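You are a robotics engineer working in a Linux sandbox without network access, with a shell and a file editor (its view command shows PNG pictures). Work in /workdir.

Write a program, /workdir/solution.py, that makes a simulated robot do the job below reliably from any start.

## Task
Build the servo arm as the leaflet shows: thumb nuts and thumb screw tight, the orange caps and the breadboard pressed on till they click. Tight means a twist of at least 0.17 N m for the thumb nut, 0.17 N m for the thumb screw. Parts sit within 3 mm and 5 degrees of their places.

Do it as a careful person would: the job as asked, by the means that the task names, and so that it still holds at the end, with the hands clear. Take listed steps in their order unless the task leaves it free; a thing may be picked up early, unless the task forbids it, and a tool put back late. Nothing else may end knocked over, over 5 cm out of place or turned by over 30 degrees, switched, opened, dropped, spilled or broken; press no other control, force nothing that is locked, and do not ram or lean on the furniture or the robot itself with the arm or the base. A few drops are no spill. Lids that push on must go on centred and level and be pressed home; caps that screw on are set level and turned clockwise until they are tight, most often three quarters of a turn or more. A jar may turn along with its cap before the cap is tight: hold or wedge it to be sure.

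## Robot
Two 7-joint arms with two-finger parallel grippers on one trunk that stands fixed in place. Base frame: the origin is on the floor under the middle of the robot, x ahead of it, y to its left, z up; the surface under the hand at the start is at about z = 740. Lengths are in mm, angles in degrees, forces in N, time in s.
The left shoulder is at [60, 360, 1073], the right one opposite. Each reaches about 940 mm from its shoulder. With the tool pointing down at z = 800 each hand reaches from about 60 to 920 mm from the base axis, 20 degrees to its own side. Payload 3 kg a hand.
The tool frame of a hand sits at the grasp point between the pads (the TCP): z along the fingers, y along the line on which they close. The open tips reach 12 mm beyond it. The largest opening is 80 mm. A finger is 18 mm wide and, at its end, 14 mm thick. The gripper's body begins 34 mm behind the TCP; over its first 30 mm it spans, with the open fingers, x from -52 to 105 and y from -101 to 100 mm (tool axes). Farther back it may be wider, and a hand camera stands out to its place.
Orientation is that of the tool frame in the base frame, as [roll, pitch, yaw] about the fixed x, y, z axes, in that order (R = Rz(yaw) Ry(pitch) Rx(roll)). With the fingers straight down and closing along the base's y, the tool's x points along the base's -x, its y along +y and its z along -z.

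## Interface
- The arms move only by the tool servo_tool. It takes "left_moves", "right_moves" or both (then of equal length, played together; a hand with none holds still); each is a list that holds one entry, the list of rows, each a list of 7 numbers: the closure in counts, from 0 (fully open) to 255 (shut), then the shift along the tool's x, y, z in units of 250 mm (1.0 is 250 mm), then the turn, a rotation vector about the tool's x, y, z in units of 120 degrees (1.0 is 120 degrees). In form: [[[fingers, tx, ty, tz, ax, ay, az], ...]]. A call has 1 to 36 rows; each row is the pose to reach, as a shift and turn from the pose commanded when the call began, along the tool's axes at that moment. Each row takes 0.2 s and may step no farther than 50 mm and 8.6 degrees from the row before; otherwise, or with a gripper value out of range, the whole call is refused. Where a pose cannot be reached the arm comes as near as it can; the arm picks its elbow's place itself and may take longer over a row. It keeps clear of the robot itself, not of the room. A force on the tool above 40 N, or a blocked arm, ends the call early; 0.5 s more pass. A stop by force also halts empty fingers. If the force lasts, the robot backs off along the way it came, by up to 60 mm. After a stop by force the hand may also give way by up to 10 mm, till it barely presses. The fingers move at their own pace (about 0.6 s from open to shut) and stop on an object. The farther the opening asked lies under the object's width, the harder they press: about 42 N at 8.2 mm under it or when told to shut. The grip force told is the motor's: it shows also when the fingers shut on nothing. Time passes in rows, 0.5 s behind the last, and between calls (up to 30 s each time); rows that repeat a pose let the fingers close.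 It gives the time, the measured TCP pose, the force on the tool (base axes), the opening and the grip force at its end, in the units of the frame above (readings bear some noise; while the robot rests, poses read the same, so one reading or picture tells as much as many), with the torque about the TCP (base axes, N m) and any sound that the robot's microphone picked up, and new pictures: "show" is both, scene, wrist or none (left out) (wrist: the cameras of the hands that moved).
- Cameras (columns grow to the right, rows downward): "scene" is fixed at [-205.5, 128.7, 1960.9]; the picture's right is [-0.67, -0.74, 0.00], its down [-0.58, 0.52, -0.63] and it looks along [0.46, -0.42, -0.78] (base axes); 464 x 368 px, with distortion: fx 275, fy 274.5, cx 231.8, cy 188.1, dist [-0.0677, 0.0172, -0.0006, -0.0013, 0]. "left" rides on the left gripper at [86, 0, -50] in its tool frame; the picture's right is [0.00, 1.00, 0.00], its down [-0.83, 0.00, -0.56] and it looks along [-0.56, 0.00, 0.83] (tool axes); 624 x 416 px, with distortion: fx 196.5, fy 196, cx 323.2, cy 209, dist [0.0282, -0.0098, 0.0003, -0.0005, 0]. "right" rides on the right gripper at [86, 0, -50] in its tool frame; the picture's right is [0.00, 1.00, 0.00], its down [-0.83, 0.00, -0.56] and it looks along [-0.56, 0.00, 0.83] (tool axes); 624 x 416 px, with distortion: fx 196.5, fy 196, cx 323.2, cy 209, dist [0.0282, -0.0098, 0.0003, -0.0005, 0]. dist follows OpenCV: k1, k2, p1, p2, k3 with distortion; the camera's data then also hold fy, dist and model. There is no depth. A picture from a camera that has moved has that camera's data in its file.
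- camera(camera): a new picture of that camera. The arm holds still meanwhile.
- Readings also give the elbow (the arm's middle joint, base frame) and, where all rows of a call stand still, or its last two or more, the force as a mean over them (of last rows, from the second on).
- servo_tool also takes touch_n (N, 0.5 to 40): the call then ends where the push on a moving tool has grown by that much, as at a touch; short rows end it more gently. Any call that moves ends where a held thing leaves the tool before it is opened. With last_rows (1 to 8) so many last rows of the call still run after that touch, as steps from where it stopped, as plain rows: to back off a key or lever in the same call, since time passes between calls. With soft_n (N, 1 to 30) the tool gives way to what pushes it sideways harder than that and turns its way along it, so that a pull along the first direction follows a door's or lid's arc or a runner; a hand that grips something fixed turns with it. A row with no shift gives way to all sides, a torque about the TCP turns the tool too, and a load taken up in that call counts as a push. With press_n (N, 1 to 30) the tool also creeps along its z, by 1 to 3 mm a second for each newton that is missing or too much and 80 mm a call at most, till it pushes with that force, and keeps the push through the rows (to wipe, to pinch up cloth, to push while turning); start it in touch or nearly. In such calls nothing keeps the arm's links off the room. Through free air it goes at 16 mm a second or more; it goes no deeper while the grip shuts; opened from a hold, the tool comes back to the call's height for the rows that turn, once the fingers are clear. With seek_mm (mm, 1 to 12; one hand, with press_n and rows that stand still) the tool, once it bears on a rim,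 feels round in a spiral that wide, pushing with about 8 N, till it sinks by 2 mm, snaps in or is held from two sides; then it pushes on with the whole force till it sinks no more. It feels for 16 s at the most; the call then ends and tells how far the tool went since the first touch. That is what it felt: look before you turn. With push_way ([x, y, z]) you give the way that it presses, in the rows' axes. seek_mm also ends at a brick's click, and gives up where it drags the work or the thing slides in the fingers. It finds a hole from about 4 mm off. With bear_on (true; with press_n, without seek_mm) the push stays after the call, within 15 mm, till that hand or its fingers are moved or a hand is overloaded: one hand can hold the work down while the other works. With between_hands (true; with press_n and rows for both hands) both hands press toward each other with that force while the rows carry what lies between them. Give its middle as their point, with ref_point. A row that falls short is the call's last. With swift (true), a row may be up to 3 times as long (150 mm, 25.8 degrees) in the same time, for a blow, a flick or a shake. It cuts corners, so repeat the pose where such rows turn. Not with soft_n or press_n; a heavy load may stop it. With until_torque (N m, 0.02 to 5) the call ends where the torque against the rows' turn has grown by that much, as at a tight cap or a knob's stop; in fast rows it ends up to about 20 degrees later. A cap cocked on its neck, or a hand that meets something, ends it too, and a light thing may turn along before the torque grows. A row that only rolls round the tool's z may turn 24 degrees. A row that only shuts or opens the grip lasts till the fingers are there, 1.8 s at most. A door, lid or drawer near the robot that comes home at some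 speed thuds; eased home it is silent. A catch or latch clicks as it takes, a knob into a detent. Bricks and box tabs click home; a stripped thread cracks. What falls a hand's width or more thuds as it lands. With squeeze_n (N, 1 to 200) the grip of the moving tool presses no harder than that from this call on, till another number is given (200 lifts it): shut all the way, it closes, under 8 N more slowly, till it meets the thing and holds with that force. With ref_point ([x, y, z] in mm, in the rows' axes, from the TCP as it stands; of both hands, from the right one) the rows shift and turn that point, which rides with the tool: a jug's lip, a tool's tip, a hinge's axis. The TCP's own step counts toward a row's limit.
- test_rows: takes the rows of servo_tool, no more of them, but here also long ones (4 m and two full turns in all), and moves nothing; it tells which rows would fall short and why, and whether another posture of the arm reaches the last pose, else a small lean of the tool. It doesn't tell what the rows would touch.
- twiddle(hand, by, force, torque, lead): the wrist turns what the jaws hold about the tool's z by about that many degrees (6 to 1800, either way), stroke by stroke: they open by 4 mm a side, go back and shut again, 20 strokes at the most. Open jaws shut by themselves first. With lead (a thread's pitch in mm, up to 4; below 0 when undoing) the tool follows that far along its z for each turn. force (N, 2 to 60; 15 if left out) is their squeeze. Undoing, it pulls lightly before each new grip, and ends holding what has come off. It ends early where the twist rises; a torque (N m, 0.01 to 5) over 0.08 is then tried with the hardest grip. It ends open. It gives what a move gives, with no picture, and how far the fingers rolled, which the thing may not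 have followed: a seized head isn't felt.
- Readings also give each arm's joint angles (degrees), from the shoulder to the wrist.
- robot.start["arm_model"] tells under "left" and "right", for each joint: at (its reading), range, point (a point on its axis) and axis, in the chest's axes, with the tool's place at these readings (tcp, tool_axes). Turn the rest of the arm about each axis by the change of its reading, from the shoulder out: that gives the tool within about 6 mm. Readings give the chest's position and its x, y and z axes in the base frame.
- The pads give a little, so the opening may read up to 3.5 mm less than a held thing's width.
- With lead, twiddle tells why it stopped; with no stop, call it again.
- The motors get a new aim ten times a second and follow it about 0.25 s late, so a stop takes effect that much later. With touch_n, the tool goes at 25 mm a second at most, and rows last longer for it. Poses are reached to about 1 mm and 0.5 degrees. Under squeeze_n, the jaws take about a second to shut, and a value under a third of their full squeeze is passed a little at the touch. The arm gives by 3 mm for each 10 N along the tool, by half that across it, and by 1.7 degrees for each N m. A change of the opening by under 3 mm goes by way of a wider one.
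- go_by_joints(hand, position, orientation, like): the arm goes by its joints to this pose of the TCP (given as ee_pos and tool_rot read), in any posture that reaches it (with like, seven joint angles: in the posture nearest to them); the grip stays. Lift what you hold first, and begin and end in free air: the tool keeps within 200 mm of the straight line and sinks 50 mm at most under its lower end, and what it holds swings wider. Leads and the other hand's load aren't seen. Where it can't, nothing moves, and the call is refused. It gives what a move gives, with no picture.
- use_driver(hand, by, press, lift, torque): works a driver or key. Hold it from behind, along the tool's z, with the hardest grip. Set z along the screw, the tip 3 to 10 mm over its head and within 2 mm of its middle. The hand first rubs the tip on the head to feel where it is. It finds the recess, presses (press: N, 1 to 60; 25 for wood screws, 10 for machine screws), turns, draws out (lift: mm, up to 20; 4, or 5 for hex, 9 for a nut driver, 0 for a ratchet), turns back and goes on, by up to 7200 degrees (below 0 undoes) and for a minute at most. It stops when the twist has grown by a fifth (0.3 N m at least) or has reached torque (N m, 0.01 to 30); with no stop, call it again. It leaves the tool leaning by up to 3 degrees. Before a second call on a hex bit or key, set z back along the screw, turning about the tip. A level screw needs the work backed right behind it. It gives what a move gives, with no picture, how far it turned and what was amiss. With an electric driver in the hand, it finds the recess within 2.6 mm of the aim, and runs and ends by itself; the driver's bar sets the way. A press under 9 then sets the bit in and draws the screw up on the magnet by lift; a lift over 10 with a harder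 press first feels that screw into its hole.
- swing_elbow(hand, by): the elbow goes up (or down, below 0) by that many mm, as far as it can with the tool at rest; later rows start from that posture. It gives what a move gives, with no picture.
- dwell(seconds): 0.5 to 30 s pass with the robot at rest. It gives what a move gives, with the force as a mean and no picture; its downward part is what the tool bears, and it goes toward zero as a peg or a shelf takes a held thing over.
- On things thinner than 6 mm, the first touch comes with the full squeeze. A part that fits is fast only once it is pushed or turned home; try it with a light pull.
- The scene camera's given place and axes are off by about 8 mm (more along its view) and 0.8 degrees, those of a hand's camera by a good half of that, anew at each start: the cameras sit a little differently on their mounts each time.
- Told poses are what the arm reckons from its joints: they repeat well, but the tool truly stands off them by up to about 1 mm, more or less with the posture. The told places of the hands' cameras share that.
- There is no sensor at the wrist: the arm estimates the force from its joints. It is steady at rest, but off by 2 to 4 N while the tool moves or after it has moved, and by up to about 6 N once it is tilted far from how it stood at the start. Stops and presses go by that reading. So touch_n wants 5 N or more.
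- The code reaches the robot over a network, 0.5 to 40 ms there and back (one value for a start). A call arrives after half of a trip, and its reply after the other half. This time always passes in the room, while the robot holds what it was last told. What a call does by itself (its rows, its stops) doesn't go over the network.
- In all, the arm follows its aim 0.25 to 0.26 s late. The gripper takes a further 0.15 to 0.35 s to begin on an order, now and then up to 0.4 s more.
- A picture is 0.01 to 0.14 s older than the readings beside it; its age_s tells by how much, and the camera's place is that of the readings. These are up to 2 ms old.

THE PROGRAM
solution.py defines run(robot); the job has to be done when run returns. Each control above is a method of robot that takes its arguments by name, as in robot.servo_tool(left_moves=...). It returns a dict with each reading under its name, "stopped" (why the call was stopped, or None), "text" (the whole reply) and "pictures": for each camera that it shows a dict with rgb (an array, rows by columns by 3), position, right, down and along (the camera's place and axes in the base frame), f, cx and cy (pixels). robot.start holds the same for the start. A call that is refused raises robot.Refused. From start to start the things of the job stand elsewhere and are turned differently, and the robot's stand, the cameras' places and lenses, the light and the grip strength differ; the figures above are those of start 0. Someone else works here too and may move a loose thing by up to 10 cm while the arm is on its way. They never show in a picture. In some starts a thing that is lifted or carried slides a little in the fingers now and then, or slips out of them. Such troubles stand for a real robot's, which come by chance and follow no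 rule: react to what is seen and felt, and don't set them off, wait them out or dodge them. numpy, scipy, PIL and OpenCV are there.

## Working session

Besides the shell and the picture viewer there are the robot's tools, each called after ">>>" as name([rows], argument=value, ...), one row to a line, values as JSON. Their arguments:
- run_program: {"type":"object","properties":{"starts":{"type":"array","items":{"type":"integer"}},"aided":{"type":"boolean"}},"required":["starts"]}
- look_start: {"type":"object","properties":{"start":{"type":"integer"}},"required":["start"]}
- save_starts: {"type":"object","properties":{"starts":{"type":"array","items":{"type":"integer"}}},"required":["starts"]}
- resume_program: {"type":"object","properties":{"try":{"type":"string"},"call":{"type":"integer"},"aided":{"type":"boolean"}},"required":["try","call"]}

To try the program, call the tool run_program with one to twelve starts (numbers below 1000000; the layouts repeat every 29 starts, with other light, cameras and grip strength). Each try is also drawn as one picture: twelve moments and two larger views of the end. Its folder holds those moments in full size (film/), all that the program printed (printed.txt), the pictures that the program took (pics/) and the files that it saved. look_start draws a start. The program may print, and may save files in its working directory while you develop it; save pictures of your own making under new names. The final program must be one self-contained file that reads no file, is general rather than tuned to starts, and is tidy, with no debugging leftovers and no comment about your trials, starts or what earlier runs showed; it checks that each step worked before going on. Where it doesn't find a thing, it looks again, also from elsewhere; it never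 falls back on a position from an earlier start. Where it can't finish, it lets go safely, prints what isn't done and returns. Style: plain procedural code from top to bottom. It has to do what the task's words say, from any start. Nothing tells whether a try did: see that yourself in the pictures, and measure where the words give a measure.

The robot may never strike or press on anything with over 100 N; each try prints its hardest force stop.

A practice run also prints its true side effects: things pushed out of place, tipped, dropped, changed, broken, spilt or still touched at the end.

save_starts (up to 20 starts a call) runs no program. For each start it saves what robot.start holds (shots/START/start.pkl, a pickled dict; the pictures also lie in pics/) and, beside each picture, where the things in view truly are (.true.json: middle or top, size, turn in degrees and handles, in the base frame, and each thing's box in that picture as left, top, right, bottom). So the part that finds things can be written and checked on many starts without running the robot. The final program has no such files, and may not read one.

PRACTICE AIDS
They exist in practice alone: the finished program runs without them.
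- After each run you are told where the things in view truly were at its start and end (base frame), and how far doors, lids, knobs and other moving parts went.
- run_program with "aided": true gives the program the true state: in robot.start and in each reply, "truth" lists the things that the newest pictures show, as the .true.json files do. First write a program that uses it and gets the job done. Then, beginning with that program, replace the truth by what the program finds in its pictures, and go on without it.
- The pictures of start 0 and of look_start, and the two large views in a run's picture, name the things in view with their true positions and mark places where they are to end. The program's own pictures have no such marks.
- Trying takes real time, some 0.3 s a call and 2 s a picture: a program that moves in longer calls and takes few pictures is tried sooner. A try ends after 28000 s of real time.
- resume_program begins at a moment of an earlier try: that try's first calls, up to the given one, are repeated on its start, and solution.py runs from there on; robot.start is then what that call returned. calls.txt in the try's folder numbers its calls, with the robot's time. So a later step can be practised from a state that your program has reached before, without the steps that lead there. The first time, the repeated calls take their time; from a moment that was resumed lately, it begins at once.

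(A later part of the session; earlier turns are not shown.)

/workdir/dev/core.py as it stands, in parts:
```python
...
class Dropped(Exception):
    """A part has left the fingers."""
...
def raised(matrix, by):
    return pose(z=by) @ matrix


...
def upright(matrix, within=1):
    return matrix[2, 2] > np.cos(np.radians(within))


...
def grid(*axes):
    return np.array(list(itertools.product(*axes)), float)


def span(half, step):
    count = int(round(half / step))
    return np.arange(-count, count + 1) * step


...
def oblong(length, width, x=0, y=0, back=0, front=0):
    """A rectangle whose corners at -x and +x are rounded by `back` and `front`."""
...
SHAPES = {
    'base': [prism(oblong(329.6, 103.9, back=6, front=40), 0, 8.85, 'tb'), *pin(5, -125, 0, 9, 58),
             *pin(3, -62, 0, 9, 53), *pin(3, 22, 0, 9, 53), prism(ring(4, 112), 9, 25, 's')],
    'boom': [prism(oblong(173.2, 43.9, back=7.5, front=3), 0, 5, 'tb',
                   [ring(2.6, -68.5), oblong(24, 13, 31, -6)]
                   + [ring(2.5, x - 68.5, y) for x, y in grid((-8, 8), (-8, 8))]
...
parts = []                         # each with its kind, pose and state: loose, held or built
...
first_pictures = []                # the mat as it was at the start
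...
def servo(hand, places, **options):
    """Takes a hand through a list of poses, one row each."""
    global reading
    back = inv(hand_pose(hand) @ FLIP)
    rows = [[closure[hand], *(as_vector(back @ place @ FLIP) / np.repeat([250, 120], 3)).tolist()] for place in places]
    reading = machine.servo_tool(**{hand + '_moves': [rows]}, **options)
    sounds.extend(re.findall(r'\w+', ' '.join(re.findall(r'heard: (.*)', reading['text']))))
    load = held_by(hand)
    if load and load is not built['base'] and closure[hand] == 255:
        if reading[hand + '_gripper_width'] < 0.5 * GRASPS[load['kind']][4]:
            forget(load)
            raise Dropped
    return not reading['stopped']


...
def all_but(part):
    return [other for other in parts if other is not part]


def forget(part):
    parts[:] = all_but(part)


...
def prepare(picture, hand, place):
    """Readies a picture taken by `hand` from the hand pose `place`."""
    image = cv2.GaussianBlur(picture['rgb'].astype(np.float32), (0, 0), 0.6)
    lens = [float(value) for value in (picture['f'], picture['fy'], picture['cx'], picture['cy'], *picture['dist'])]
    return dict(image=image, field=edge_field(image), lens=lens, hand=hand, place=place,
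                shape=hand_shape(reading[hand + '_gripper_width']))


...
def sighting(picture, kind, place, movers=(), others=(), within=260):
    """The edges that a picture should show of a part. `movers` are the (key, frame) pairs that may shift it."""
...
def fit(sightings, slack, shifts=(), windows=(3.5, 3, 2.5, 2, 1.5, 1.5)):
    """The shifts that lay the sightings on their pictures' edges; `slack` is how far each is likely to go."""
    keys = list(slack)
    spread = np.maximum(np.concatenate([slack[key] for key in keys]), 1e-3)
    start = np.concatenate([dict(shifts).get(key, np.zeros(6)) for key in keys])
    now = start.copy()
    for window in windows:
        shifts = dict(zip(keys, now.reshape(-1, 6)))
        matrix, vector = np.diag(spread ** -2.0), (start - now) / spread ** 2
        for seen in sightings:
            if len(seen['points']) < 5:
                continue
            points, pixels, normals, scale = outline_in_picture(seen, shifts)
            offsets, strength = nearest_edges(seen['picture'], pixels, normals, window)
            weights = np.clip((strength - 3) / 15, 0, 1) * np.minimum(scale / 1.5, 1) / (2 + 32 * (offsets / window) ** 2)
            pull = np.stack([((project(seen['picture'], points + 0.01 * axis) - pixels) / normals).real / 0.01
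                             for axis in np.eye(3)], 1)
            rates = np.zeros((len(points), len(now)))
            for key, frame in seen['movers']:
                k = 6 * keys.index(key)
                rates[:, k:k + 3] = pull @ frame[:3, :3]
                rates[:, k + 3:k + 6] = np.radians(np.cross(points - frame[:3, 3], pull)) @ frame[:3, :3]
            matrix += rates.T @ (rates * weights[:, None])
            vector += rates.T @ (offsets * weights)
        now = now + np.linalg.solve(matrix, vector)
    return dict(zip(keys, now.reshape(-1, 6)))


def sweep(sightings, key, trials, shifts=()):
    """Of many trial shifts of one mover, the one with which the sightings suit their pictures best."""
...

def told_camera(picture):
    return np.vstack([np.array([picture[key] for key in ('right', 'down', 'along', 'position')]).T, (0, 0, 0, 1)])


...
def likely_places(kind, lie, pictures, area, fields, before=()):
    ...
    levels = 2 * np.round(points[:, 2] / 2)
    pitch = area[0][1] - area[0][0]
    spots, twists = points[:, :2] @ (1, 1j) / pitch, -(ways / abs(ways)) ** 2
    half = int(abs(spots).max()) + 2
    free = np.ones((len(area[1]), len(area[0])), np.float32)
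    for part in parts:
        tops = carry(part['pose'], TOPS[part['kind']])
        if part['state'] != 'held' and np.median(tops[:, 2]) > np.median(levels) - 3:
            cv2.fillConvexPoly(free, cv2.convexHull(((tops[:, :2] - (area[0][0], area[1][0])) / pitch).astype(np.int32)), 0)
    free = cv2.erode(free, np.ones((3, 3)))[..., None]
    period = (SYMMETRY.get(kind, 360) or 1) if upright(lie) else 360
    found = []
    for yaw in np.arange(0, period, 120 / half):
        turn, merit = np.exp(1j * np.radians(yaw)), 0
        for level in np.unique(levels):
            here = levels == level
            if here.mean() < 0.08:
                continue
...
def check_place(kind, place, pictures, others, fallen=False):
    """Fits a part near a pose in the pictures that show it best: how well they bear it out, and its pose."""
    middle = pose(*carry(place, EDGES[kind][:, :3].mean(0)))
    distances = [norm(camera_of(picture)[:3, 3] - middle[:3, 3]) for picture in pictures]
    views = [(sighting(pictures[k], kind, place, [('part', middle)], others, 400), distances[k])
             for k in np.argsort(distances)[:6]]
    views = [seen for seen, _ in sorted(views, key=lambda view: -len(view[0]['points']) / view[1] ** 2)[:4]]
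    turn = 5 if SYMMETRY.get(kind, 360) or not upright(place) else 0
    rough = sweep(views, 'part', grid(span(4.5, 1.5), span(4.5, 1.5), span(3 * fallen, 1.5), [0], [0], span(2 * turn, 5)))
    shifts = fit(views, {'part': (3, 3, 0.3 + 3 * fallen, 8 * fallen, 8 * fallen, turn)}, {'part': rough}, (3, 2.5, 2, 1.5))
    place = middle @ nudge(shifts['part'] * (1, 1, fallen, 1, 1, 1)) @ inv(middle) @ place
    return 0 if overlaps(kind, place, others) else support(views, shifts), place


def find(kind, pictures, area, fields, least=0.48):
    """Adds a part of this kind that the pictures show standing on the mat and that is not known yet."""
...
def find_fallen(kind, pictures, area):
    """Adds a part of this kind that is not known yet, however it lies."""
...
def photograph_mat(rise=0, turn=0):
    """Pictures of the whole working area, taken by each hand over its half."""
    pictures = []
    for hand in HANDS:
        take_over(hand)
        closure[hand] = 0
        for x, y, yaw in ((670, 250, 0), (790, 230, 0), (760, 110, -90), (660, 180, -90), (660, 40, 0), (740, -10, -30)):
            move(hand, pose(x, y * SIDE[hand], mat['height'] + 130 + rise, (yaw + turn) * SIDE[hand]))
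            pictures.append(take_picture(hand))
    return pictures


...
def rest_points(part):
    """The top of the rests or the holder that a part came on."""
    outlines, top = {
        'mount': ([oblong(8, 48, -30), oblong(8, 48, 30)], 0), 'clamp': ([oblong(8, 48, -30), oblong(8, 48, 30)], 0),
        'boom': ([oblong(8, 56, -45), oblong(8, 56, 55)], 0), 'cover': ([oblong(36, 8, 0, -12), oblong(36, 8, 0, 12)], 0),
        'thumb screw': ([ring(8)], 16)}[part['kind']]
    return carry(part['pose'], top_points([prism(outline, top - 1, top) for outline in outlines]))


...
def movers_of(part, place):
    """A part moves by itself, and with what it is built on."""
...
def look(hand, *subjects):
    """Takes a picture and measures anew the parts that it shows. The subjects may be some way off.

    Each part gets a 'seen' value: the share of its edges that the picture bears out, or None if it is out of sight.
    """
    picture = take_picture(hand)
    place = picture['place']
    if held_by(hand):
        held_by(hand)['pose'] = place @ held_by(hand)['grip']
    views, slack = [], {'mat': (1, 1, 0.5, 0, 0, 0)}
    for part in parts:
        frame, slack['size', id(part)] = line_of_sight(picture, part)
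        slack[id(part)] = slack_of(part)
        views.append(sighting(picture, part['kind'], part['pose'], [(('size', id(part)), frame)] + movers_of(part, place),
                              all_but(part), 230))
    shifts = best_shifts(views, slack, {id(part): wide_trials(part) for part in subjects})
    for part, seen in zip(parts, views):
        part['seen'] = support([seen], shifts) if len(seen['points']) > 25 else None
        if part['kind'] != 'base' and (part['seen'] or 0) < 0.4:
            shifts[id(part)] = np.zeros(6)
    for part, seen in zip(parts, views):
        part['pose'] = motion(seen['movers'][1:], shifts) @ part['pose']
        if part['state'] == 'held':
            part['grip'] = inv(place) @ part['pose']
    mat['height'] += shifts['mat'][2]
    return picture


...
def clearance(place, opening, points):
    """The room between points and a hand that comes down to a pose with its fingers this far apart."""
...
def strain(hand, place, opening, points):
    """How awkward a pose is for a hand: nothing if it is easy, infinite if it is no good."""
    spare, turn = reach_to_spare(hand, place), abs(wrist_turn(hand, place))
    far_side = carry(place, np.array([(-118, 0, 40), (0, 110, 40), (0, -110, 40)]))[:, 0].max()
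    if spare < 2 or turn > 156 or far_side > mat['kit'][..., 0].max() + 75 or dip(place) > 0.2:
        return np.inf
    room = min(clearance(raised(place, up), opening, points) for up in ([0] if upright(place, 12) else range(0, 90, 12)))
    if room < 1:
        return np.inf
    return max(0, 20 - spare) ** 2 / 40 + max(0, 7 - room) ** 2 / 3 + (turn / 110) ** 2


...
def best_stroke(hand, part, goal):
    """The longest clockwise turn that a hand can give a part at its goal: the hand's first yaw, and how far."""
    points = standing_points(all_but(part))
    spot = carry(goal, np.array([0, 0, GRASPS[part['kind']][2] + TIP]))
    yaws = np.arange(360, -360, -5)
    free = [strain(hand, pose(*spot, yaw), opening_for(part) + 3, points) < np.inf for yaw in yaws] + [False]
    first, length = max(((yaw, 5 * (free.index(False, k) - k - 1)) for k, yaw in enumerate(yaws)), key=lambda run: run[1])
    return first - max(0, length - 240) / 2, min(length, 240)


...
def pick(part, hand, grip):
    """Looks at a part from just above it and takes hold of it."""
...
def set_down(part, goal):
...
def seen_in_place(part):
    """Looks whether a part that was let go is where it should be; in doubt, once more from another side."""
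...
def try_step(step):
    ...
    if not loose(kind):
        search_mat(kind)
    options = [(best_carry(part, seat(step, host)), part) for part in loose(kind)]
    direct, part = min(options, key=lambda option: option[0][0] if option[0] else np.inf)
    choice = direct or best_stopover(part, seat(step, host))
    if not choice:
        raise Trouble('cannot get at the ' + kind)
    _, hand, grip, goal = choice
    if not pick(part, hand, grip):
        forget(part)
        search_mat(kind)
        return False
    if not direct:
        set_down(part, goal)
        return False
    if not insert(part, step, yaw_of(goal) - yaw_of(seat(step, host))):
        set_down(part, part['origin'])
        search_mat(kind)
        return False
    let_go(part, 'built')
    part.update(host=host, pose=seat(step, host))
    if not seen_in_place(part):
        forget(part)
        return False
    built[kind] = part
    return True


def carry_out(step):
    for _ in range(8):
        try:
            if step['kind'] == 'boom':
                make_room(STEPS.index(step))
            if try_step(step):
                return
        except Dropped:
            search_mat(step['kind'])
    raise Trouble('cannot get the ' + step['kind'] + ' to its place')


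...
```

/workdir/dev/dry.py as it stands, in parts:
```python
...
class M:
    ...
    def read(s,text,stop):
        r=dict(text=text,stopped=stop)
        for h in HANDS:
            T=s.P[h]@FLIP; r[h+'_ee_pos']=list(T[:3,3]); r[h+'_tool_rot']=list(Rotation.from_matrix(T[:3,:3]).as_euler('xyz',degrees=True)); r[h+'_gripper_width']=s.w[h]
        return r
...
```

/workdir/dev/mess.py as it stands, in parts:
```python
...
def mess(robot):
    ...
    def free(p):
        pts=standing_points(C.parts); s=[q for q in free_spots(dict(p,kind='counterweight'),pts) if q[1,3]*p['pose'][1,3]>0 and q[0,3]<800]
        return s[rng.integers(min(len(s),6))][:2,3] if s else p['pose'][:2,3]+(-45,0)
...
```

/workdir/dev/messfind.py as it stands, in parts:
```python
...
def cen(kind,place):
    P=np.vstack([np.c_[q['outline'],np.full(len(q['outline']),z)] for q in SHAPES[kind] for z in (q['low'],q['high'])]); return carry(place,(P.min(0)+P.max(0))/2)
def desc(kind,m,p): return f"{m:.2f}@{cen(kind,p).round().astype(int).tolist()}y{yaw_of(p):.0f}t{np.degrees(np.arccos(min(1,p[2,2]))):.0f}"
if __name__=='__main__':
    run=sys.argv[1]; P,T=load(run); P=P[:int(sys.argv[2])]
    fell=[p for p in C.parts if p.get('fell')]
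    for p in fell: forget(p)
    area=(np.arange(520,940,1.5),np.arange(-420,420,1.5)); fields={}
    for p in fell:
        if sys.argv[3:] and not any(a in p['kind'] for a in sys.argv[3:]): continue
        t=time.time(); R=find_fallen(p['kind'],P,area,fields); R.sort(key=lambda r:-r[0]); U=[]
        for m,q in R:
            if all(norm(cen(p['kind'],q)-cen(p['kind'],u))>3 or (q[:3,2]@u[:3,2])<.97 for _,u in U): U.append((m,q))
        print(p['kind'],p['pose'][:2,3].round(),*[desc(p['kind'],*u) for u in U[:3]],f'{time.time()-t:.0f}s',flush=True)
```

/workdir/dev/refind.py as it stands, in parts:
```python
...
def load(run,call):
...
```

```bash
cd /workdir; python3 - <<'E'
def sub(f,a,b,n=1):
    s=open(f).read(); assert s.count(a)>=1,(f,a); open(f,'w').write(s.replace(a,b) if n==0 else s.replace(a,b,n))
K='dev/src/20_kit.py'; M='dev/src/25_move.py'; S='dev/src/30_see.py'; F='dev/src/40_find.py'; L='dev/src/50_look.py'; P='dev/src/60_plan.py'; W='dev/src/70_work.py'; R='dev/src/80_run.py'
sub(S,'''            weights = np.clip((strength - 3) / 15, 0, 1) * np.minimum(scale / 1.5, 1) / (2 + 32 * (offsets / window) ** 2)
''','''            weights = np.clip((strength - 3) / 15, 0, 1) * np.minimum(scale / 1.5, 1)
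            weights /= 2 + 32 * (offsets / window) ** 2
''')
sub(F,'''            cv2.fillConvexPoly(free, cv2.convexHull(((tops[:, :2] - (area[0][0], area[1][0])) / pitch).astype(np.int32)), 0)
''','''            cells = (tops[:, :2] - (area[0][0], area[1][0])) / pitch
            cv2.fillConvexPoly(free, cv2.convexHull(cells.astype(np.int32)), 0)
''')
sub(F,'''    rough = sweep(views, 'part', grid(span(4.5, 1.5), span(4.5, 1.5), span(3 * fallen, 1.5), [0], [0], span(2 * turn, 5)))
    shifts = fit(views, {'part': (3, 3, 0.3 + 3 * fallen, 8 * fallen, 8 * fallen, turn)}, {'part': rough}, (3, 2.5, 2, 1.5))
''','''    trials = grid(span(4.5, 1.5), span(4.5, 1.5), span(3 * fallen, 1.5), [0], [0], span(2 * turn, 5))
    slack = {'part': (3, 3, 0.3 + 3 * fallen, 8 * fallen, 8 * fallen, turn)}
    shifts = fit(views, slack, {'part': sweep(views, 'part', trials)}, (3, 2.5, 2, 1.5))
''')
sub(F,'''        for x, y, yaw in ((670, 250, 0), (790, 230, 0), (760, 110, -90), (660, 180, -90), (660, 40, 0), (740, -10, -30)):
''','''        for x, y, yaw in VIEWS:
''')
sub(F,'''def told_camera(picture):''','''# From where the left hand photographs its half of the mat: x, y and yaw. The right hand mirrors it.
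VIEWS = ((670, 250, 0), (790, 230, 0), (760, 110, -90), (660, 180, -90), (660, 40, 0), (740, -10, -30))


def told_camera(picture):''')
sub(F,'''        'mount': ([oblong(8, 48, -30), oblong(8, 48, 30)], 0), 'clamp': ([oblong(8, 48, -30), oblong(8, 48, 30)], 0),
        'boom': ([oblong(8, 56, -45), oblong(8, 56, 55)], 0), 'cover': ([oblong(36, 8, 0, -12), oblong(36, 8, 0, 12)], 0),
''','''        'mount': ([oblong(8, 48, -30), oblong(8, 48, 30)], 0),
        'clamp': ([oblong(8, 48, -30), oblong(8, 48, 30)], 0),
        'boom': ([oblong(8, 56, -45), oblong(8, 56, 55)], 0),
        'cover': ([oblong(36, 8, 0, -12), oblong(36, 8, 0, 12)], 0),
''')
sub(L,'''        views.append(sighting(picture, part['kind'], part['pose'], [(('size', id(part)), frame)] + movers_of(part, place),
                              all_but(part), 230))
''','''        movers = [(('size', id(part)), frame)] + movers_of(part, place)
        views.append(sighting(picture, part['kind'], part['pose'], movers, all_but(part), 230))
''')
sub(P,'''    room = min(clearance(raised(place, up), opening, points) for up in ([0] if upright(place, 12) else range(0, 90, 12)))
''','''    way_up = [0] if upright(place, 12) else range(0, 90, 12)
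    room = min(clearance(raised(place, up), opening, points) for up in way_up)
''')
sub(P,'''    first, length = max(((yaw, 5 * (free.index(False, k) - k - 1)) for k, yaw in enumerate(yaws)), key=lambda run: run[1])
''','''    strokes = [(yaw, 5 * (free.index(False, k) - k - 1)) for k, yaw in enumerate(yaws)]
    first, length = max(strokes, key=lambda stroke: stroke[1])
''')
sub(M,"            raise Dropped\n","            raise Dropped('The ' + load['kind'] + ' has slipped out of the fingers.')\n")
sub(W,'''        except Dropped:
''','''        except Dropped as mishap:
            print(mishap)
''')
sub(W,'''    if not pick(part, hand, grip):
        forget(part)
''','''    if not pick(part, hand, grip):
        print('The', kind, 'was not to be had where it lay.')
        forget(part)
''')
sub(W,'''        set_down(part, part['origin'])
''','''        print('The', kind, 'would not go on.')
        set_down(part, part['origin'])
''')
sub(W,'''    if not seen_in_place(part):
''','''    if not seen_in_place(part):
        print('The', kind, 'is not in its place.')
''')
E
bash dev/mk.sh; awk 'length>120{print FILENAME":"FNR": "length}' dev/src/*.py; python3 dev/dry.py | tail -2; cp -r dev/src dev/src_032; cp dev/core.py solution.py
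python3 - <<'E'
s=open('/workdir/dev/messfind.py').read()
s=s[:s.index("if __name__")]+'''if __name__=='__main__':
    import glob,json,os
    run=sys.argv[1]; P,T=load(run); P=P[:int(sys.argv[2])]
    raw=pickle.load(open(f'/workdir/runs/{run}/mess.pkl','rb'))[0]; told={h:inv(pl)@told_camera(p) for p,h,pl in raw}
    for f in sorted(glob.glob(f'/workdir/runs/{run}/pics/*t.json'))[2:14]:
        h=f[:-5].split('_')[-1]; j=json.load(open(f)); j['rgb']=cv2.imread(f[:-4]+'png')[...,::-1]; C.first_pictures.append(prepare(j,h,told_camera(j)@inv(told[h])))
    fell=[p for p in C.parts if p.get('fell')]
    for p in fell: forget(p)
    area=(np.arange(520,940,1.5),np.arange(-420,420,1.5)); fields={}
    for p in sorted(fell,key=lambda p:list(SHAPES).index(p['kind'])):
        if sys.argv[3:] and not any(a in p['kind'] for a in sys.argv[3:]): continue
        t=time.time(); n=len(C.parts); k=p['kind']; find(k,P,area,fields,.62) or find_fallen(k,P,area)
        q=C.parts[-1] if len(C.parts)>n else None; o='NONE'
        if q:
            c=cen(k,q['pose']); U=[t_ for t_ in T if k.split()[-1] in t_['name'] and 'centre' in t_]; u=min(U,key=lambda t_:norm(c-t_['centre'])) if U else {}
            o=desc(k,check_place(k,q['pose'],P,all_but(q),True)[0],q['pose'])+f" truth {u.get('centre')} t{u.get('tilt')}"
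        print(k,p['pose'][:2,3].round(),o,f'{time.time()-t:.0f}s',flush=True)
'''
open('/workdir/dev/messfind.py','w').write(s)
E
(for r in 030_start12 030_start17 030_start25; do echo $r; nice python3 dev/messfind.py $r 12; done > /tmp/messfind.txt 2>&1 &) ; sleep 45; cat /tmp/messfind.txt
```

```text
The servo arm is built.
486 calls
030_start12
```

>>> run_program(starts=[101,102,103,104,105,106,107,108,109,110])

```text
start 101: the program ran to its end; ended at 1317 s after 843 calls; force stops 0; side effects: none; picture: runs/032_start101/film.png
truly, at the start (base frame, mm): fibreboard arm base middle [790.0, -25.0, 778.0], turned -90.0 degrees; counterweight middle [762.0, 201.0, 759.0], turned -90.0 degrees; spacer sleeve middle [620.0, 197.0, 761.0], turned -90.0 degrees; counterweight middle [848.0, 205.0, 759.0], turned -90.0 degrees; spacer sleeve middle [688.0, 250.0, 761.0], turned -90.0 degrees; black servo mount middle [690.0, 60.0, 759.0], turned -90.0 degrees; pan servo middle [689.0, 175.0, 771.0], turned -98.0 degrees; silver servo clamp middle [690.0, -80.0, 761.0], turned -90.0 degrees; glide post middle [765.0, 267.0, 775.0], turned -90.0 degrees; servo horn middle [620.0, -183.0, 757.0], turned -70.0 degrees; arm boom middle [620.0, -44.0, 772.0], turned -90.0 degrees; claw servo middle [687.0, -185.0, 764.0], turned -80.0 degrees; left claw finger middle [828.0, -270.0, 756.0], turned -90.0 degrees; right claw finger middle [767.0, -270.0, 756.0], turned -90.0 degrees; claw cover middle [695.0, -303.0, 759.0], turned -90.0 degrees; thumb nut middle [618.0, 90.0, 756.0], turned -90.0 degrees
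truly, at the end (base frame, mm): fibreboard arm base middle [771.0, -19.0, 778.0], turned -91.0 degrees; counterweight middle [772.0, 105.0, 768.0], turned -90.0 degrees; spacer sleeve middle [772.0, 42.0, 770.0], turned -108.0 degrees; counterweight middle [772.0, 105.0, 788.0], turned -105.0 degrees; spacer sleeve middle [771.0, -42.0, 770.0], turned -105.0 degrees; black servo mount middle [771.0, 1.0, 784.0], turned -91.0 degrees; pan servo middle [771.0, 2.0, 783.0], turned -91.0 degrees; silver servo clamp middle [771.0, 1.0, 791.0], turned -90.0 degrees; glide post middle [769.0, -132.0, 784.0], turned -121.0 degrees; servo horn middle [771.0, -9.0, 807.0], turned -91.0 degrees; arm boom middle [770.0, -78.0, 826.0], turned -91.0 degrees; claw servo middle [763.0, -109.0, 815.0], turned -91.0 degrees; left claw finger middle [781.0, -165.0, 830.0], turned -92.0 degrees; right claw finger middle [756.0, -165.0, 830.0], turned -90.0 degrees; claw cover middle [769.0, -131.0, 831.0], turned -92.0 degrees; thumb nut middle [772.0, 43.0, 801.0], turned 6.0 degrees
The clamp would not go on.
The servo arm is built.

start 102: the program ran to its end; ended at 1071 s after 659 calls; force stops 0; side effects: none; picture: runs/032_start102/film.png
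truly, at the start (base frame, mm): fibreboard arm base middle [790.0, -25.0, 778.0], turned -90.0 degrees; counterweight middle [762.0, 201.0, 759.0], turned -90.0 degrees; spacer sleeve middle [620.0, 197.0, 761.0], turned -90.0 degrees; counterweight middle [848.0, 205.0, 759.0], turned -90.0 degrees; spacer sleeve middle [688.0, 250.0, 761.0], turned -90.0 degrees; black servo mount middle [690.0, 60.0, 759.0], turned -90.0 degrees; pan servo middle [689.0, 175.0, 771.0], turned -98.0 degrees; silver servo clamp middle [690.0, -80.0, 761.0], turned -90.0 degrees; glide post middle [765.0, 267.0, 775.0], turned -90.0 degrees; servo horn middle [620.0, -183.0, 757.0], turned -70.0 degrees; arm boom middle [620.0, -44.0, 772.0], turned -90.0 degrees; claw servo middle [687.0, -185.0, 764.0], turned -80.0 degrees; left claw finger middle [828.0, -270.0, 756.0], turned -90.0 degrees; right claw finger middle [767.0, -270.0, 756.0], turned -90.0 degrees; claw cover middle [695.0, -303.0, 759.0], turned -90.0 degrees; thumb nut middle [618.0, 90.0, 756.0], turned -90.0 degrees
truly, at the end (base frame, mm): fibreboard arm base middle [770.0, -22.0, 778.0], turned -92.0 degrees; counterweight middle [772.0, 103.0, 768.0], turned -90.0 degrees; spacer sleeve middle [771.0, 40.0, 770.0], turned -107.0 degrees; counterweight middle [772.0, 103.0, 788.0], turned -105.0 degrees; spacer sleeve middle [770.0, -44.0, 770.0], turned -131.0 degrees; black servo mount middle [771.0, -2.0, 784.0], turned -92.0 degrees; pan servo middle [771.0, -2.0, 783.0], turned -93.0 degrees; silver servo clamp middle [771.0, -2.0, 791.0], turned -92.0 degrees; glide post middle [766.0, -134.0, 784.0], turned -89.0 degrees; servo horn middle [770.0, -11.0, 807.0], turned -93.0 degrees; arm boom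 middle [769.0, -80.0, 826.0], turned -92.0 degrees; claw servo middle [761.0, -111.0, 815.0], turned -91.0 degrees; left claw finger middle [778.0, -167.0, 830.0], turned -93.0 degrees; right claw finger middle [754.0, -167.0, 830.0], turned -91.0 degrees; claw cover middle [767.0, -133.0, 831.0], turned -93.0 degrees; thumb nut middle [771.0, 40.0, 801.0], turned -5.0 degrees
The servo arm is built.

start 103: the program ran to its end; ended at 720 s after 402 calls; force stops 0; side effects: none; picture: runs/032_start103/film.png
truly, at the start (base frame, mm): fibreboard arm base middle [790.0, -25.0, 778.0], turned -90.0 degrees; counterweight middle [762.0, 201.0, 759.0], turned -90.0 degrees; spacer sleeve middle [620.0, 197.0, 761.0], turned -90.0 degrees; counterweight middle [848.0, 205.0, 759.0], turned -90.0 degrees; spacer sleeve middle [688.0, 250.0, 761.0], turned -90.0 degrees; black servo mount middle [690.0, 60.0, 759.0], turned -90.0 degrees; pan servo middle [689.0, 175.0, 771.0], turned -98.0 degrees; silver servo clamp middle [690.0, -80.0, 761.0], turned -90.0 degrees; glide post middle [765.0, 267.0, 775.0], turned -90.0 degrees; servo horn middle [620.0, -183.0, 757.0], turned -70.0 degrees; arm boom middle [620.0, -44.0, 772.0], turned -90.0 degrees; claw servo middle [687.0, -185.0, 764.0], turned -80.0 degrees; left claw finger middle [828.0, -270.0, 756.0], turned -90.0 degrees; right claw finger middle [767.0, -270.0, 756.0], turned -90.0 degrees; claw cover middle [695.0, -303.0, 759.0], turned -90.0 degrees; thumb nut middle [618.0, 90.0, 756.0], turned -90.0 degrees
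truly, at the end (base frame, mm): fibreboard arm base middle [769.0, -20.0, 778.0], turned -91.0 degrees; counterweight middle [771.0, 106.0, 768.0], turned -90.0 degrees; spacer sleeve middle [770.0, 42.0, 770.0], turned -106.0 degrees; counterweight middle [770.0, 105.0, 788.0], turned -105.0 degrees; spacer sleeve middle [769.0, -42.0, 770.0], turned -106.0 degrees; black servo mount middle [769.0, 1.0, 784.0], turned -91.0 degrees; pan servo middle [769.0, 0.0, 783.0], turned -91.0 degrees; silver servo clamp middle [768.0, 0.0, 791.0], turned -91.0 degrees; glide post middle [767.0, -132.0, 784.0], turned -104.0 degrees; servo horn middle [682.0, -96.0, 761.0], turned -117.0 degrees; arm boom middle [620.0, -44.0, 772.0], turned -90.0 degrees; claw servo middle [687.0, -185.0, 764.0], turned -80.0 degrees; left claw finger middle [828.0, -270.0, 756.0], turned -90.0 degrees; right claw finger middle [767.0, -270.0, 756.0], turned -90.0 degrees; claw cover middle [695.0, -303.0, 759.0], turned -90.0 degrees; thumb nut middle [770.0, 42.0, 801.0], turned 3.0 degrees
The horn has slipped out of the fingers.
Stopped: cannot get at the horn
Not fitted: horn, boom, thumb screw, claw servo, right claw finger, left claw finger, cover, cap, cap, breadboard

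start 104: the program ran to its end; ended at 1078 s after 678 calls; force stops 0; side effects: none; picture: runs/032_start104/film.png
truly, at the start (base frame, mm): fibreboard arm base middle [791.0, -32.0, 778.0], turned -91.0 degrees; counterweight middle [766.0, 194.0, 759.0], turned -91.0 degrees; spacer sleeve middle [624.0, 192.0, 761.0], turned -91.0 degrees; counterweight middle [852.0, 197.0, 759.0], turned -91.0 degrees; spacer sleeve middle [693.0, 244.0, 761.0], turned -91.0 degrees; black servo mount middle [692.0, 54.0, 759.0], turned -91.0 degrees; pan servo middle [693.0, 169.0, 771.0], turned -99.0 degrees; silver servo clamp middle [691.0, -86.0, 761.0], turned -91.0 degrees; glide post middle [770.0, 260.0, 775.0], turned -91.0 degrees; servo horn middle [619.0, -188.0, 757.0], turned -71.0 degrees; arm boom middle [621.0, -49.0, 772.0], turned -91.0 degrees; claw servo middle [686.0, -191.0, 764.0], turned -81.0 degrees; left claw finger middle [827.0, -277.0, 756.0], turned -91.0 degrees; right claw finger middle [766.0, -276.0, 756.0], turned -91.0 degrees; claw cover middle [693.0, -309.0, 759.0], turned -91.0 degrees; thumb nut middle [621.0, 85.0, 756.0], turned -91.0 degrees
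truly, at the end (base frame, mm): fibreboard arm base middle [771.0, -20.0, 778.0], turned -92.0 degrees; counterweight middle [774.0, 105.0, 768.0], turned -91.0 degrees; spacer sleeve middle [773.0, 42.0, 770.0], turned -109.0 degrees; counterweight middle [774.0, 105.0, 788.0], turned -105.0 degrees; spacer sleeve middle [771.0, -42.0, 770.0], turned -107.0 degrees; black servo mount middle [771.0, 1.0, 784.0], turned -92.0 degrees; pan servo middle [771.0, 1.0, 783.0], turned -92.0 degrees; silver servo clamp middle [771.0, 1.0, 791.0], turned -92.0 degrees; glide post middle [767.0, -132.0, 784.0], turned -119.0 degrees; servo horn middle [770.0, -9.0, 807.0], turned -91.0 degrees; arm boom middle [769.0, -78.0, 826.0], turned -90.0 degrees; claw servo middle [763.0, -108.0, 815.0], turned -91.0 degrees; left claw finger middle [781.0, -165.0, 830.0], turned -91.0 degrees; right claw finger middle [756.0, -165.0, 830.0], turned -90.0 degrees; claw cover middle [768.0, -131.0, 831.0], turned -90.0 degrees; thumb nut middle [773.0, 42.0, 801.0], turned 0.0 degrees
The servo arm is built.

start 105: the program ran to its end; ended at 1245 s after 742 calls; force stops 0; side effects: none; picture: runs/032_start105/film.png
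truly, at the start (base frame, mm): fibreboard arm base middle [790.0, -25.0, 778.0], turned -90.0 degrees; counterweight middle [762.0, 201.0, 759.0], turned -90.0 degrees; spacer sleeve middle [620.0, 197.0, 761.0], turned -90.0 degrees; counterweight middle [848.0, 205.0, 759.0], turned -90.0 degrees; spacer sleeve middle [688.0, 250.0, 761.0], turned -90.0 degrees; black servo mount middle [690.0, 60.0, 759.0], turned -90.0 degrees; pan servo middle [689.0, 175.0, 771.0], turned -98.0 degrees; silver servo clamp middle [690.0, -80.0, 761.0], turned -90.0 degrees; glide post middle [765.0, 267.0, 775.0], turned -90.0 degrees; servo horn middle [620.0, -183.0, 757.0], turned -70.0 degrees; arm boom middle [620.0, -44.0, 772.0], turned -90.0 degrees; claw servo middle [687.0, -185.0, 764.0], turned -80.0 degrees; left claw finger middle [828.0, -270.0, 756.0], turned -90.0 degrees; right claw finger middle [767.0, -270.0, 756.0], turned -90.0 degrees; claw cover middle [695.0, -303.0, 759.0], turned -90.0 degrees; thumb nut middle [618.0, 90.0, 756.0], turned -90.0 degrees
truly, at the end (base frame, mm): fibreboard arm base middle [772.0, -20.0, 778.0], turned -91.0 degrees; counterweight middle [773.0, 106.0, 768.0], turned -89.0 degrees; spacer sleeve middle [773.0, 43.0, 770.0], turned -109.0 degrees; counterweight middle [773.0, 105.0, 788.0], turned -105.0 degrees; spacer sleeve middle [772.0, -41.0, 770.0], turned -126.0 degrees; black servo mount middle [773.0, 1.0, 784.0], turned -91.0 degrees; pan servo middle [773.0, 1.0, 783.0], turned -91.0 degrees; silver servo clamp middle [773.0, 1.0, 791.0], turned -91.0 degrees; glide post middle [771.0, -132.0, 784.0], turned -113.0 degrees; servo horn middle [773.0, -9.0, 807.0], turned -91.0 degrees; arm boom middle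 [772.0, -79.0, 826.0], turned -91.0 degrees; claw servo middle [766.0, -109.0, 815.0], turned -90.0 degrees; left claw finger middle [783.0, -166.0, 830.0], turned -91.0 degrees; right claw finger middle [759.0, -166.0, 830.0], turned -90.0 degrees; claw cover middle [771.0, -131.0, 831.0], turned -90.0 degrees; thumb nut middle [773.0, 42.0, 801.0], turned 3.0 degrees
The glide post has slipped out of the fingers.
The boom has slipped out of the fingers.
The servo arm is built.

start 106: the program ran to its end; ended at 405 s after 238 calls; force stops 0; side effects: none; picture: runs/032_start106/film.png
truly, at the start (base frame, mm): fibreboard arm base middle [790.0, -25.0, 778.0], turned -90.0 degrees; counterweight middle [762.0, 201.0, 759.0], turned -90.0 degrees; spacer sleeve middle [620.0, 197.0, 761.0], turned -90.0 degrees; counterweight middle [848.0, 205.0, 759.0], turned -90.0 degrees; spacer sleeve middle [688.0, 250.0, 761.0], turned -90.0 degrees; black servo mount middle [690.0, 60.0, 759.0], turned -90.0 degrees; pan servo middle [689.0, 175.0, 771.0], turned -98.0 degrees; silver servo clamp middle [690.0, -80.0, 761.0], turned -90.0 degrees; glide post middle [765.0, 267.0, 775.0], turned -90.0 degrees; servo horn middle [620.0, -183.0, 757.0], turned -70.0 degrees; arm boom middle [620.0, -44.0, 772.0], turned -90.0 degrees; claw servo middle [687.0, -185.0, 764.0], turned -80.0 degrees; left claw finger middle [828.0, -270.0, 756.0], turned -90.0 degrees; right claw finger middle [767.0, -270.0, 756.0], turned -90.0 degrees; claw cover middle [695.0, -303.0, 759.0], turned -90.0 degrees; thumb nut middle [618.0, 90.0, 756.0], turned -90.0 degrees
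truly, at the end (base frame, mm): fibreboard arm base middle [769.0, -21.0, 778.0], turned -91.0 degrees; counterweight middle [770.0, 104.0, 768.0], turned -90.0 degrees; spacer sleeve middle [769.0, 42.0, 770.0], turned -106.0 degrees; counterweight middle [770.0, 105.0, 788.0], turned -105.0 degrees; spacer sleeve middle [768.0, -43.0, 770.0], turned -105.0 degrees; black servo mount middle [770.0, 0.0, 784.0], turned -91.0 degrees; pan servo middle [728.0, 109.0, 780.0], turned -94.0 degrees; silver servo clamp middle [690.0, -80.0, 761.0], turned -90.0 degrees; glide post middle [767.0, -133.0, 784.0], turned -120.0 degrees; servo horn middle [620.0, -183.0, 757.0], turned -70.0 degrees; arm boom middle [620.0, -44.0, 772.0], turned -90.0 degrees; claw servo middle [687.0, -185.0, 764.0], turned -80.0 degrees; left claw finger middle [828.0, -270.0, 756.0], turned -90.0 degrees; right claw finger middle [767.0, -270.0, 756.0], turned -90.0 degrees; claw cover middle [695.0, -303.0, 759.0], turned -90.0 degrees; thumb nut middle [622.0, 146.0, 756.0], turned -90.0 degrees
The pan servo has slipped out of the fingers.
Stopped: cannot get at the pan servo
Not fitted: pan servo, clamp, thumb nut, thumb nut, horn, boom, thumb screw, claw servo, right claw finger, left claw finger, cover, cap, cap, breadboard

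start 107: the program ran to its end; ended at 1112 s after 675 calls; force stops 0; side effects: none; picture: runs/032_start107/film.png
truly, at the start (base frame, mm): fibreboard arm base middle [790.0, -25.0, 778.0], turned -90.0 degrees; counterweight middle [762.0, 201.0, 759.0], turned -90.0 degrees; spacer sleeve middle [620.0, 197.0, 761.0], turned -90.0 degrees; counterweight middle [848.0, 205.0, 759.0], turned -90.0 degrees; spacer sleeve middle [688.0, 250.0, 761.0], turned -90.0 degrees; black servo mount middle [690.0, 60.0, 759.0], turned -90.0 degrees; pan servo middle [689.0, 175.0, 771.0], turned -98.0 degrees; silver servo clamp middle [690.0, -80.0, 761.0], turned -90.0 degrees; glide post middle [765.0, 267.0, 775.0], turned -90.0 degrees; servo horn middle [620.0, -183.0, 757.0], turned -70.0 degrees; arm boom middle [620.0, -44.0, 772.0], turned -90.0 degrees; claw servo middle [687.0, -185.0, 764.0], turned -80.0 degrees; left claw finger middle [828.0, -270.0, 756.0], turned -90.0 degrees; right claw finger middle [767.0, -270.0, 756.0], turned -90.0 degrees; claw cover middle [695.0, -303.0, 759.0], turned -90.0 degrees; thumb nut middle [618.0, 90.0, 756.0], turned -90.0 degrees
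truly, at the end (base frame, mm): fibreboard arm base middle [769.0, -20.0, 778.0], turned -91.0 degrees; counterweight middle [772.0, 106.0, 768.0], turned -91.0 degrees; spacer sleeve middle [771.0, 41.0, 770.0], turned -109.0 degrees; counterweight middle [771.0, 105.0, 788.0], turned -105.0 degrees; spacer sleeve middle [769.0, -42.0, 770.0], turned -107.0 degrees; black servo mount middle [769.0, 0.0, 784.0], turned -92.0 degrees; pan servo middle [769.0, 0.0, 783.0], turned -92.0 degrees; silver servo clamp middle [769.0, 0.0, 791.0], turned -92.0 degrees; glide post middle [766.0, -132.0, 784.0], turned -120.0 degrees; servo horn middle [769.0, -9.0, 807.0], turned -93.0 degrees; arm boom middle [768.0, -78.0, 826.0], turned -91.0 degrees; claw servo middle [762.0, -109.0, 815.0], turned -90.0 degrees; left claw finger middle [780.0, -165.0, 830.0], turned -91.0 degrees; right claw finger middle [755.0, -165.0, 830.0], turned -89.0 degrees; claw cover middle [767.0, -131.0, 831.0], turned -91.0 degrees; thumb nut middle [770.0, 42.0, 801.0], turned 3.0 degrees
The servo arm is built.

start 108: the program ran to its end; ended at 1057 s after 652 calls; force stops 0; side effects: none; picture: runs/032_start108/film.png
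truly, at the start (base frame, mm): fibreboard arm base middle [792.0, -9.0, 778.0], turned -90.0 degrees; counterweight middle [766.0, 217.0, 759.0], turned -90.0 degrees; spacer sleeve middle [624.0, 214.0, 761.0], turned -90.0 degrees; counterweight middle [852.0, 220.0, 759.0], turned -90.0 degrees; spacer sleeve middle [692.0, 266.0, 761.0], turned -90.0 degrees; black servo mount middle [693.0, 76.0, 759.0], turned -90.0 degrees; pan servo middle [693.0, 191.0, 771.0], turned -98.0 degrees; silver servo clamp middle [692.0, -64.0, 761.0], turned -90.0 degrees; glide post middle [770.0, 283.0, 775.0], turned -90.0 degrees; servo horn middle [621.0, -166.0, 757.0], turned -70.0 degrees; arm boom middle [622.0, -27.0, 772.0], turned -90.0 degrees; claw servo middle [688.0, -168.0, 764.0], turned -80.0 degrees; left claw finger middle [829.0, -254.0, 756.0], turned -90.0 degrees; right claw finger middle [768.0, -253.0, 756.0], turned -90.0 degrees; claw cover middle [696.0, -287.0, 759.0], turned -90.0 degrees; thumb nut middle [621.0, 107.0, 756.0], turned -90.0 degrees
truly, at the end (base frame, mm): fibreboard arm base middle [775.0, -21.0, 778.0], turned -92.0 degrees; counterweight middle [779.0, 103.0, 768.0], turned -105.0 degrees; spacer sleeve middle [777.0, 41.0, 770.0], turned -108.0 degrees; counterweight middle [779.0, 103.0, 788.0], turned -105.0 degrees; spacer sleeve middle [773.0, -44.0, 770.0], turned -108.0 degrees; black servo mount middle [775.0, -1.0, 784.0], turned -92.0 degrees; pan servo middle [775.0, -2.0, 783.0], turned -92.0 degrees; silver servo clamp middle [776.0, -2.0, 791.0], turned -92.0 degrees; glide post middle [770.0, -134.0, 784.0], turned -108.0 degrees; servo horn middle [775.0, -12.0, 807.0], turned -92.0 degrees; arm boom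 middle [772.0, -81.0, 826.0], turned -93.0 degrees; claw servo middle [765.0, -112.0, 815.0], turned -92.0 degrees; left claw finger middle [780.0, -169.0, 830.0], turned -93.0 degrees; right claw finger middle [756.0, -168.0, 830.0], turned -92.0 degrees; claw cover middle [770.0, -135.0, 831.0], turned -93.0 degrees; thumb nut middle [777.0, 41.0, 801.0], turned 3.0 degrees
The servo arm is built.

start 109: the program ran to its end; ended at 786 s after 471 calls; force stops 0; side effects: none; picture: runs/032_start109/film.png
truly, at the start (base frame, mm): fibreboard arm base middle [790.0, -25.0, 778.0], turned -90.0 degrees; counterweight middle [762.0, 201.0, 759.0], turned -90.0 degrees; spacer sleeve middle [620.0, 197.0, 761.0], turned -90.0 degrees; counterweight middle [848.0, 205.0, 759.0], turned -90.0 degrees; spacer sleeve middle [688.0, 250.0, 761.0], turned -90.0 degrees; black servo mount middle [690.0, 60.0, 759.0], turned -90.0 degrees; pan servo middle [689.0, 175.0, 771.0], turned -98.0 degrees; silver servo clamp middle [690.0, -80.0, 761.0], turned -90.0 degrees; glide post middle [765.0, 267.0, 775.0], turned -90.0 degrees; servo horn middle [620.0, -183.0, 757.0], turned -70.0 degrees; arm boom middle [620.0, -44.0, 772.0], turned -90.0 degrees; claw servo middle [687.0, -185.0, 764.0], turned -80.0 degrees; left claw finger middle [828.0, -270.0, 756.0], turned -90.0 degrees; right claw finger middle [767.0, -270.0, 756.0], turned -90.0 degrees; claw cover middle [695.0, -303.0, 759.0], turned -90.0 degrees; thumb nut middle [618.0, 90.0, 756.0], turned -90.0 degrees
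truly, at the end (base frame, mm): fibreboard arm base middle [769.0, -21.0, 778.0], turned -91.0 degrees; counterweight middle [771.0, 104.0, 768.0], turned -91.0 degrees; spacer sleeve middle [771.0, 41.0, 770.0], turned -106.0 degrees; counterweight middle [771.0, 104.0, 788.0], turned -106.0 degrees; spacer sleeve middle [769.0, -44.0, 770.0], turned -106.0 degrees; black servo mount middle [770.0, -2.0, 784.0], turned -91.0 degrees; pan servo middle [770.0, -1.0, 783.0], turned -91.0 degrees; silver servo clamp middle [770.0, -2.0, 791.0], turned -91.0 degrees; glide post middle [767.0, -133.0, 784.0], turned -106.0 degrees; servo horn middle [693.0, -34.0, 758.0], turned 0.0 degrees; arm boom middle [620.0, -44.0, 772.0], turned -90.0 degrees; claw servo middle [687.0, -185.0, 764.0], turned -80.0 degrees; left claw finger middle [828.0, -270.0, 756.0], turned -90.0 degrees; right claw finger middle [767.0, -270.0, 756.0], turned -90.0 degrees; claw cover middle [695.0, -303.0, 759.0], turned -90.0 degrees; thumb nut middle [769.0, -43.0, 801.0], turned -74.0 degrees
The thumb nut was not to be had where it lay.
The horn has slipped out of the fingers.
Stopped: cannot get at the horn
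Not fitted: horn, boom, thumb screw, claw servo, right claw finger, left claw finger, cover, cap, cap, breadboard

start 110: the program ran to its end; ended at 1074 s after 644 calls; force stops 0; side effects: none; picture: runs/032_start110/film.png
truly, at the start (base frame, mm): fibreboard arm base middle [790.0, -25.0, 778.0], turned -90.0 degrees; counterweight middle [762.0, 201.0, 759.0], turned -90.0 degrees; spacer sleeve middle [620.0, 197.0, 761.0], turned -90.0 degrees; counterweight middle [848.0, 205.0, 759.0], turned -90.0 degrees; spacer sleeve middle [688.0, 250.0, 761.0], turned -90.0 degrees; black servo mount middle [690.0, 60.0, 759.0], turned -90.0 degrees; pan servo middle [689.0, 175.0, 771.0], turned -98.0 degrees; silver servo clamp middle [690.0, -80.0, 761.0], turned -90.0 degrees; glide post middle [765.0, 267.0, 775.0], turned -90.0 degrees; servo horn middle [620.0, -183.0, 757.0], turned -70.0 degrees; arm boom middle [620.0, -44.0, 772.0], turned -90.0 degrees; claw servo middle [687.0, -185.0, 764.0], turned -80.0 degrees; left claw finger middle [828.0, -270.0, 756.0], turned -90.0 degrees; right claw finger middle [767.0, -270.0, 756.0], turned -90.0 degrees; claw cover middle [695.0, -303.0, 759.0], turned -90.0 degrees; thumb nut middle [618.0, 90.0, 756.0], turned -90.0 degrees
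truly, at the end (base frame, mm): fibreboard arm base middle [769.0, -20.0, 778.0], turned -91.0 degrees; counterweight middle [770.0, 106.0, 768.0], turned -90.0 degrees; spacer sleeve middle [770.0, 42.0, 770.0], turned -109.0 degrees; counterweight middle [771.0, 106.0, 788.0], turned -105.0 degrees; spacer sleeve middle [769.0, -42.0, 770.0], turned -106.0 degrees; black servo mount middle [769.0, 1.0, 784.0], turned -91.0 degrees; pan servo middle [769.0, 1.0, 783.0], turned -92.0 degrees; silver servo clamp middle [769.0, 1.0, 791.0], turned -91.0 degrees; glide post middle [767.0, -132.0, 784.0], turned -105.0 degrees; servo horn middle [769.0, -9.0, 807.0], turned -92.0 degrees; arm boom middle [769.0, -78.0, 826.0], turned -91.0 degrees; claw servo middle [762.0, -109.0, 815.0], turned -91.0 degrees; left claw finger middle [780.0, -166.0, 830.0], turned -91.0 degrees; right claw finger middle [756.0, -165.0, 830.0], turned -90.0 degrees; claw cover middle [768.0, -131.0, 831.0], turned -92.0 degrees; thumb nut middle [770.0, 42.0, 801.0], turned -6.0 degrees
The servo arm is built.
```

```bash
cd /workdir; cat /tmp/messfind.txt | cut -c1-120; ls runs/032_start103 runs/032_start103/film
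```

```text
030_start12
clamp [ 690. -113.] 0.77@[690, -113, 758]y95t0 truth [690.0, -113.0, 758.0] t0 122s
counterweight [793. 143.] 0.87@[796, 149, 768]y82t17 truth [796.0, 149.0, 767.0] t17 195s
right claw finger [ 769. -168.] 0.72@[759, -172, 765]y-70t0 truth [758.0, -173.0, 765.0] t0 249s
cover [ 711. -293.] 0.86@[710, -292, 759]y75t0 truth [710.0, -292.0, 759.0] t0 1s
horn [ 715. -116.] 0.52@[760, -114, 764]y40t0 truth [760.0, -114.0, 766.0] t180 66s
claw servo [ 690. -188.] 0.68@[688, -183, 764]y-80t0 truth [688.0, -183.0, 764.0] t0 3s
thumb screw [ 591. -246.] 0.83@[591, -246, 767]y-0t0 truth [620.0, -245.0, 766.0] t0 0s
thumb nut [714.   2.] 0.88@[712, 0, 765]y0t5 truth [712.0, 1.0, 765.0] t4 98s
cap [741. -91.] 0.86@[740, -91, 765]y-15t0 truth [688.0, -243.0, 755.0] t0 33s
sleeve [720.  68.] 0.84@[719, 68, 770]y40t0 truth [720.0, 68.0, 770.0] t0 59s
sleeve [654. 249.] 0.67@[660, 232, 757]y32t90 truth [661.0, 232.0, 757.0] t90 82s
030_start17
clamp [ 691. -115.] 0.74@[691, -114, 759]y77t5 truth [691.0, -114.0, 759.0] t5 149s
counterweight [791. 138.] 0.84@[790, 139, 769]y0t0 truth [790.0, 138.0, 768.0] t0 68s
breadboard [640. 298.] 0.82@[641, 299, 764]y-83t0 truth [641.0, 299.0, 763.0] t0 4s
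right claw finger [ 768. -170.] 0.71@[760, -170, 765]y-72t0 truth [759.0, -171.0, 765.0] t0 117s
cover [ 709. -298.] 0.85@[709, -296, 759]y72t0 truth [709.0, -296.0, 759.0] t0 1s
horn [ 716. -117.] 0.73@[720, -118, 769]y23t14 truth [720.0, -118.0, 769.0] t16 62s
claw servo [ 685. -192.] 0.70@[686, -194, 765]y-79t0 truth [686.0, -193.0, 764.0] t0 3s
thumb screw [ 588. -253.] 0.85@[595, -254, 763]y1t26 truth [595.0, -254.0, 763.0] t26 78s
thumb nut [721.   2.] 0.87@[721, 2, 765]y1t0 truth [721.0, 2.0, 765.0] t0 60s
glide post [778. 257.] 0.69@[844, 270, 757]y-11t92 truth [843.0, 268.0, 757.0] t90 64s
cap [744. -91.] 0.90@[744, -91, 765]y-0t0 truth [687.0, -249.0, 755.0] t0 36s
sleeve [721.  71.] 0.80@[720, 71, 770]y0t0 truth [720.0, 71.0, 770.0] t0 55s
sleeve [592. 190.] 0.68@[594, 172, 757]y139t90 truth [593.0, 172.0, 757.0] t90 62s
030_start25
clamp [ 688. -112.] 0.74@[688, -111, 758]y104t0 truth [687.0, -111.0, 758.0] t0 120s
counterweight [790. 137.] 0.79@[790, 137, 769]y0t0 truth [790.0, 137.0, 768.0] t0 64s
right claw finger [ 769. -168.] 0.75@[761, -169, 765]y-69t0 truth [761.0, -170.0, 765.0] t0 113s
cover [ 712. -288.] 0.80@[714, -290, 759]y-79t17 truth [714.0, -290.0, 758.0] t17 65s
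horn [ 717. -122.] 0.77@[721, -122, 767]y18t0 truth [720.0, -122.0, 766.0] t0 61s
claw servo [ 685. -186.] 0.70@[686, -182, 765]y-81t0 truth [686.0, -181.0, 764.0] t0 4s
thumb screw [ 594. -243.] 0.80@[595, -243, 765]y-0t0 truth [620.0, -245.0, 766.0] t0 0s
thumb nut [719.   7.] 0.82@[719, 7, 766]y-29t0 truth [719.0, 7.0, 765.0] t0 58s
glide post [773. 268.] 0.68@[785, 237, 757]y-86t88 truth [784.0, 238.0, 757.0] t90 53s
sleeve [719.  69.] 0.82@[712, 68, 770]y161t38 truth [712.0, 69.0, 769.0] t39 52s
sleeve [654. 247.] 0.69@[669, 238, 757]y-40t91 truth [669.0, 238.0, 757.0] t90 48s
runs/032_start103:
calls.txt
film
film.png
pics
printed.txt
solution.py

runs/032_start103/film:
00_0s.png
01_23s.png
02_76s.png
03_113s.png
04_142s.png
05_180s.png
06_231s.png
07_286s.png
08_355s.png
09_491s.png
10_607s.png
11_720s.png
```

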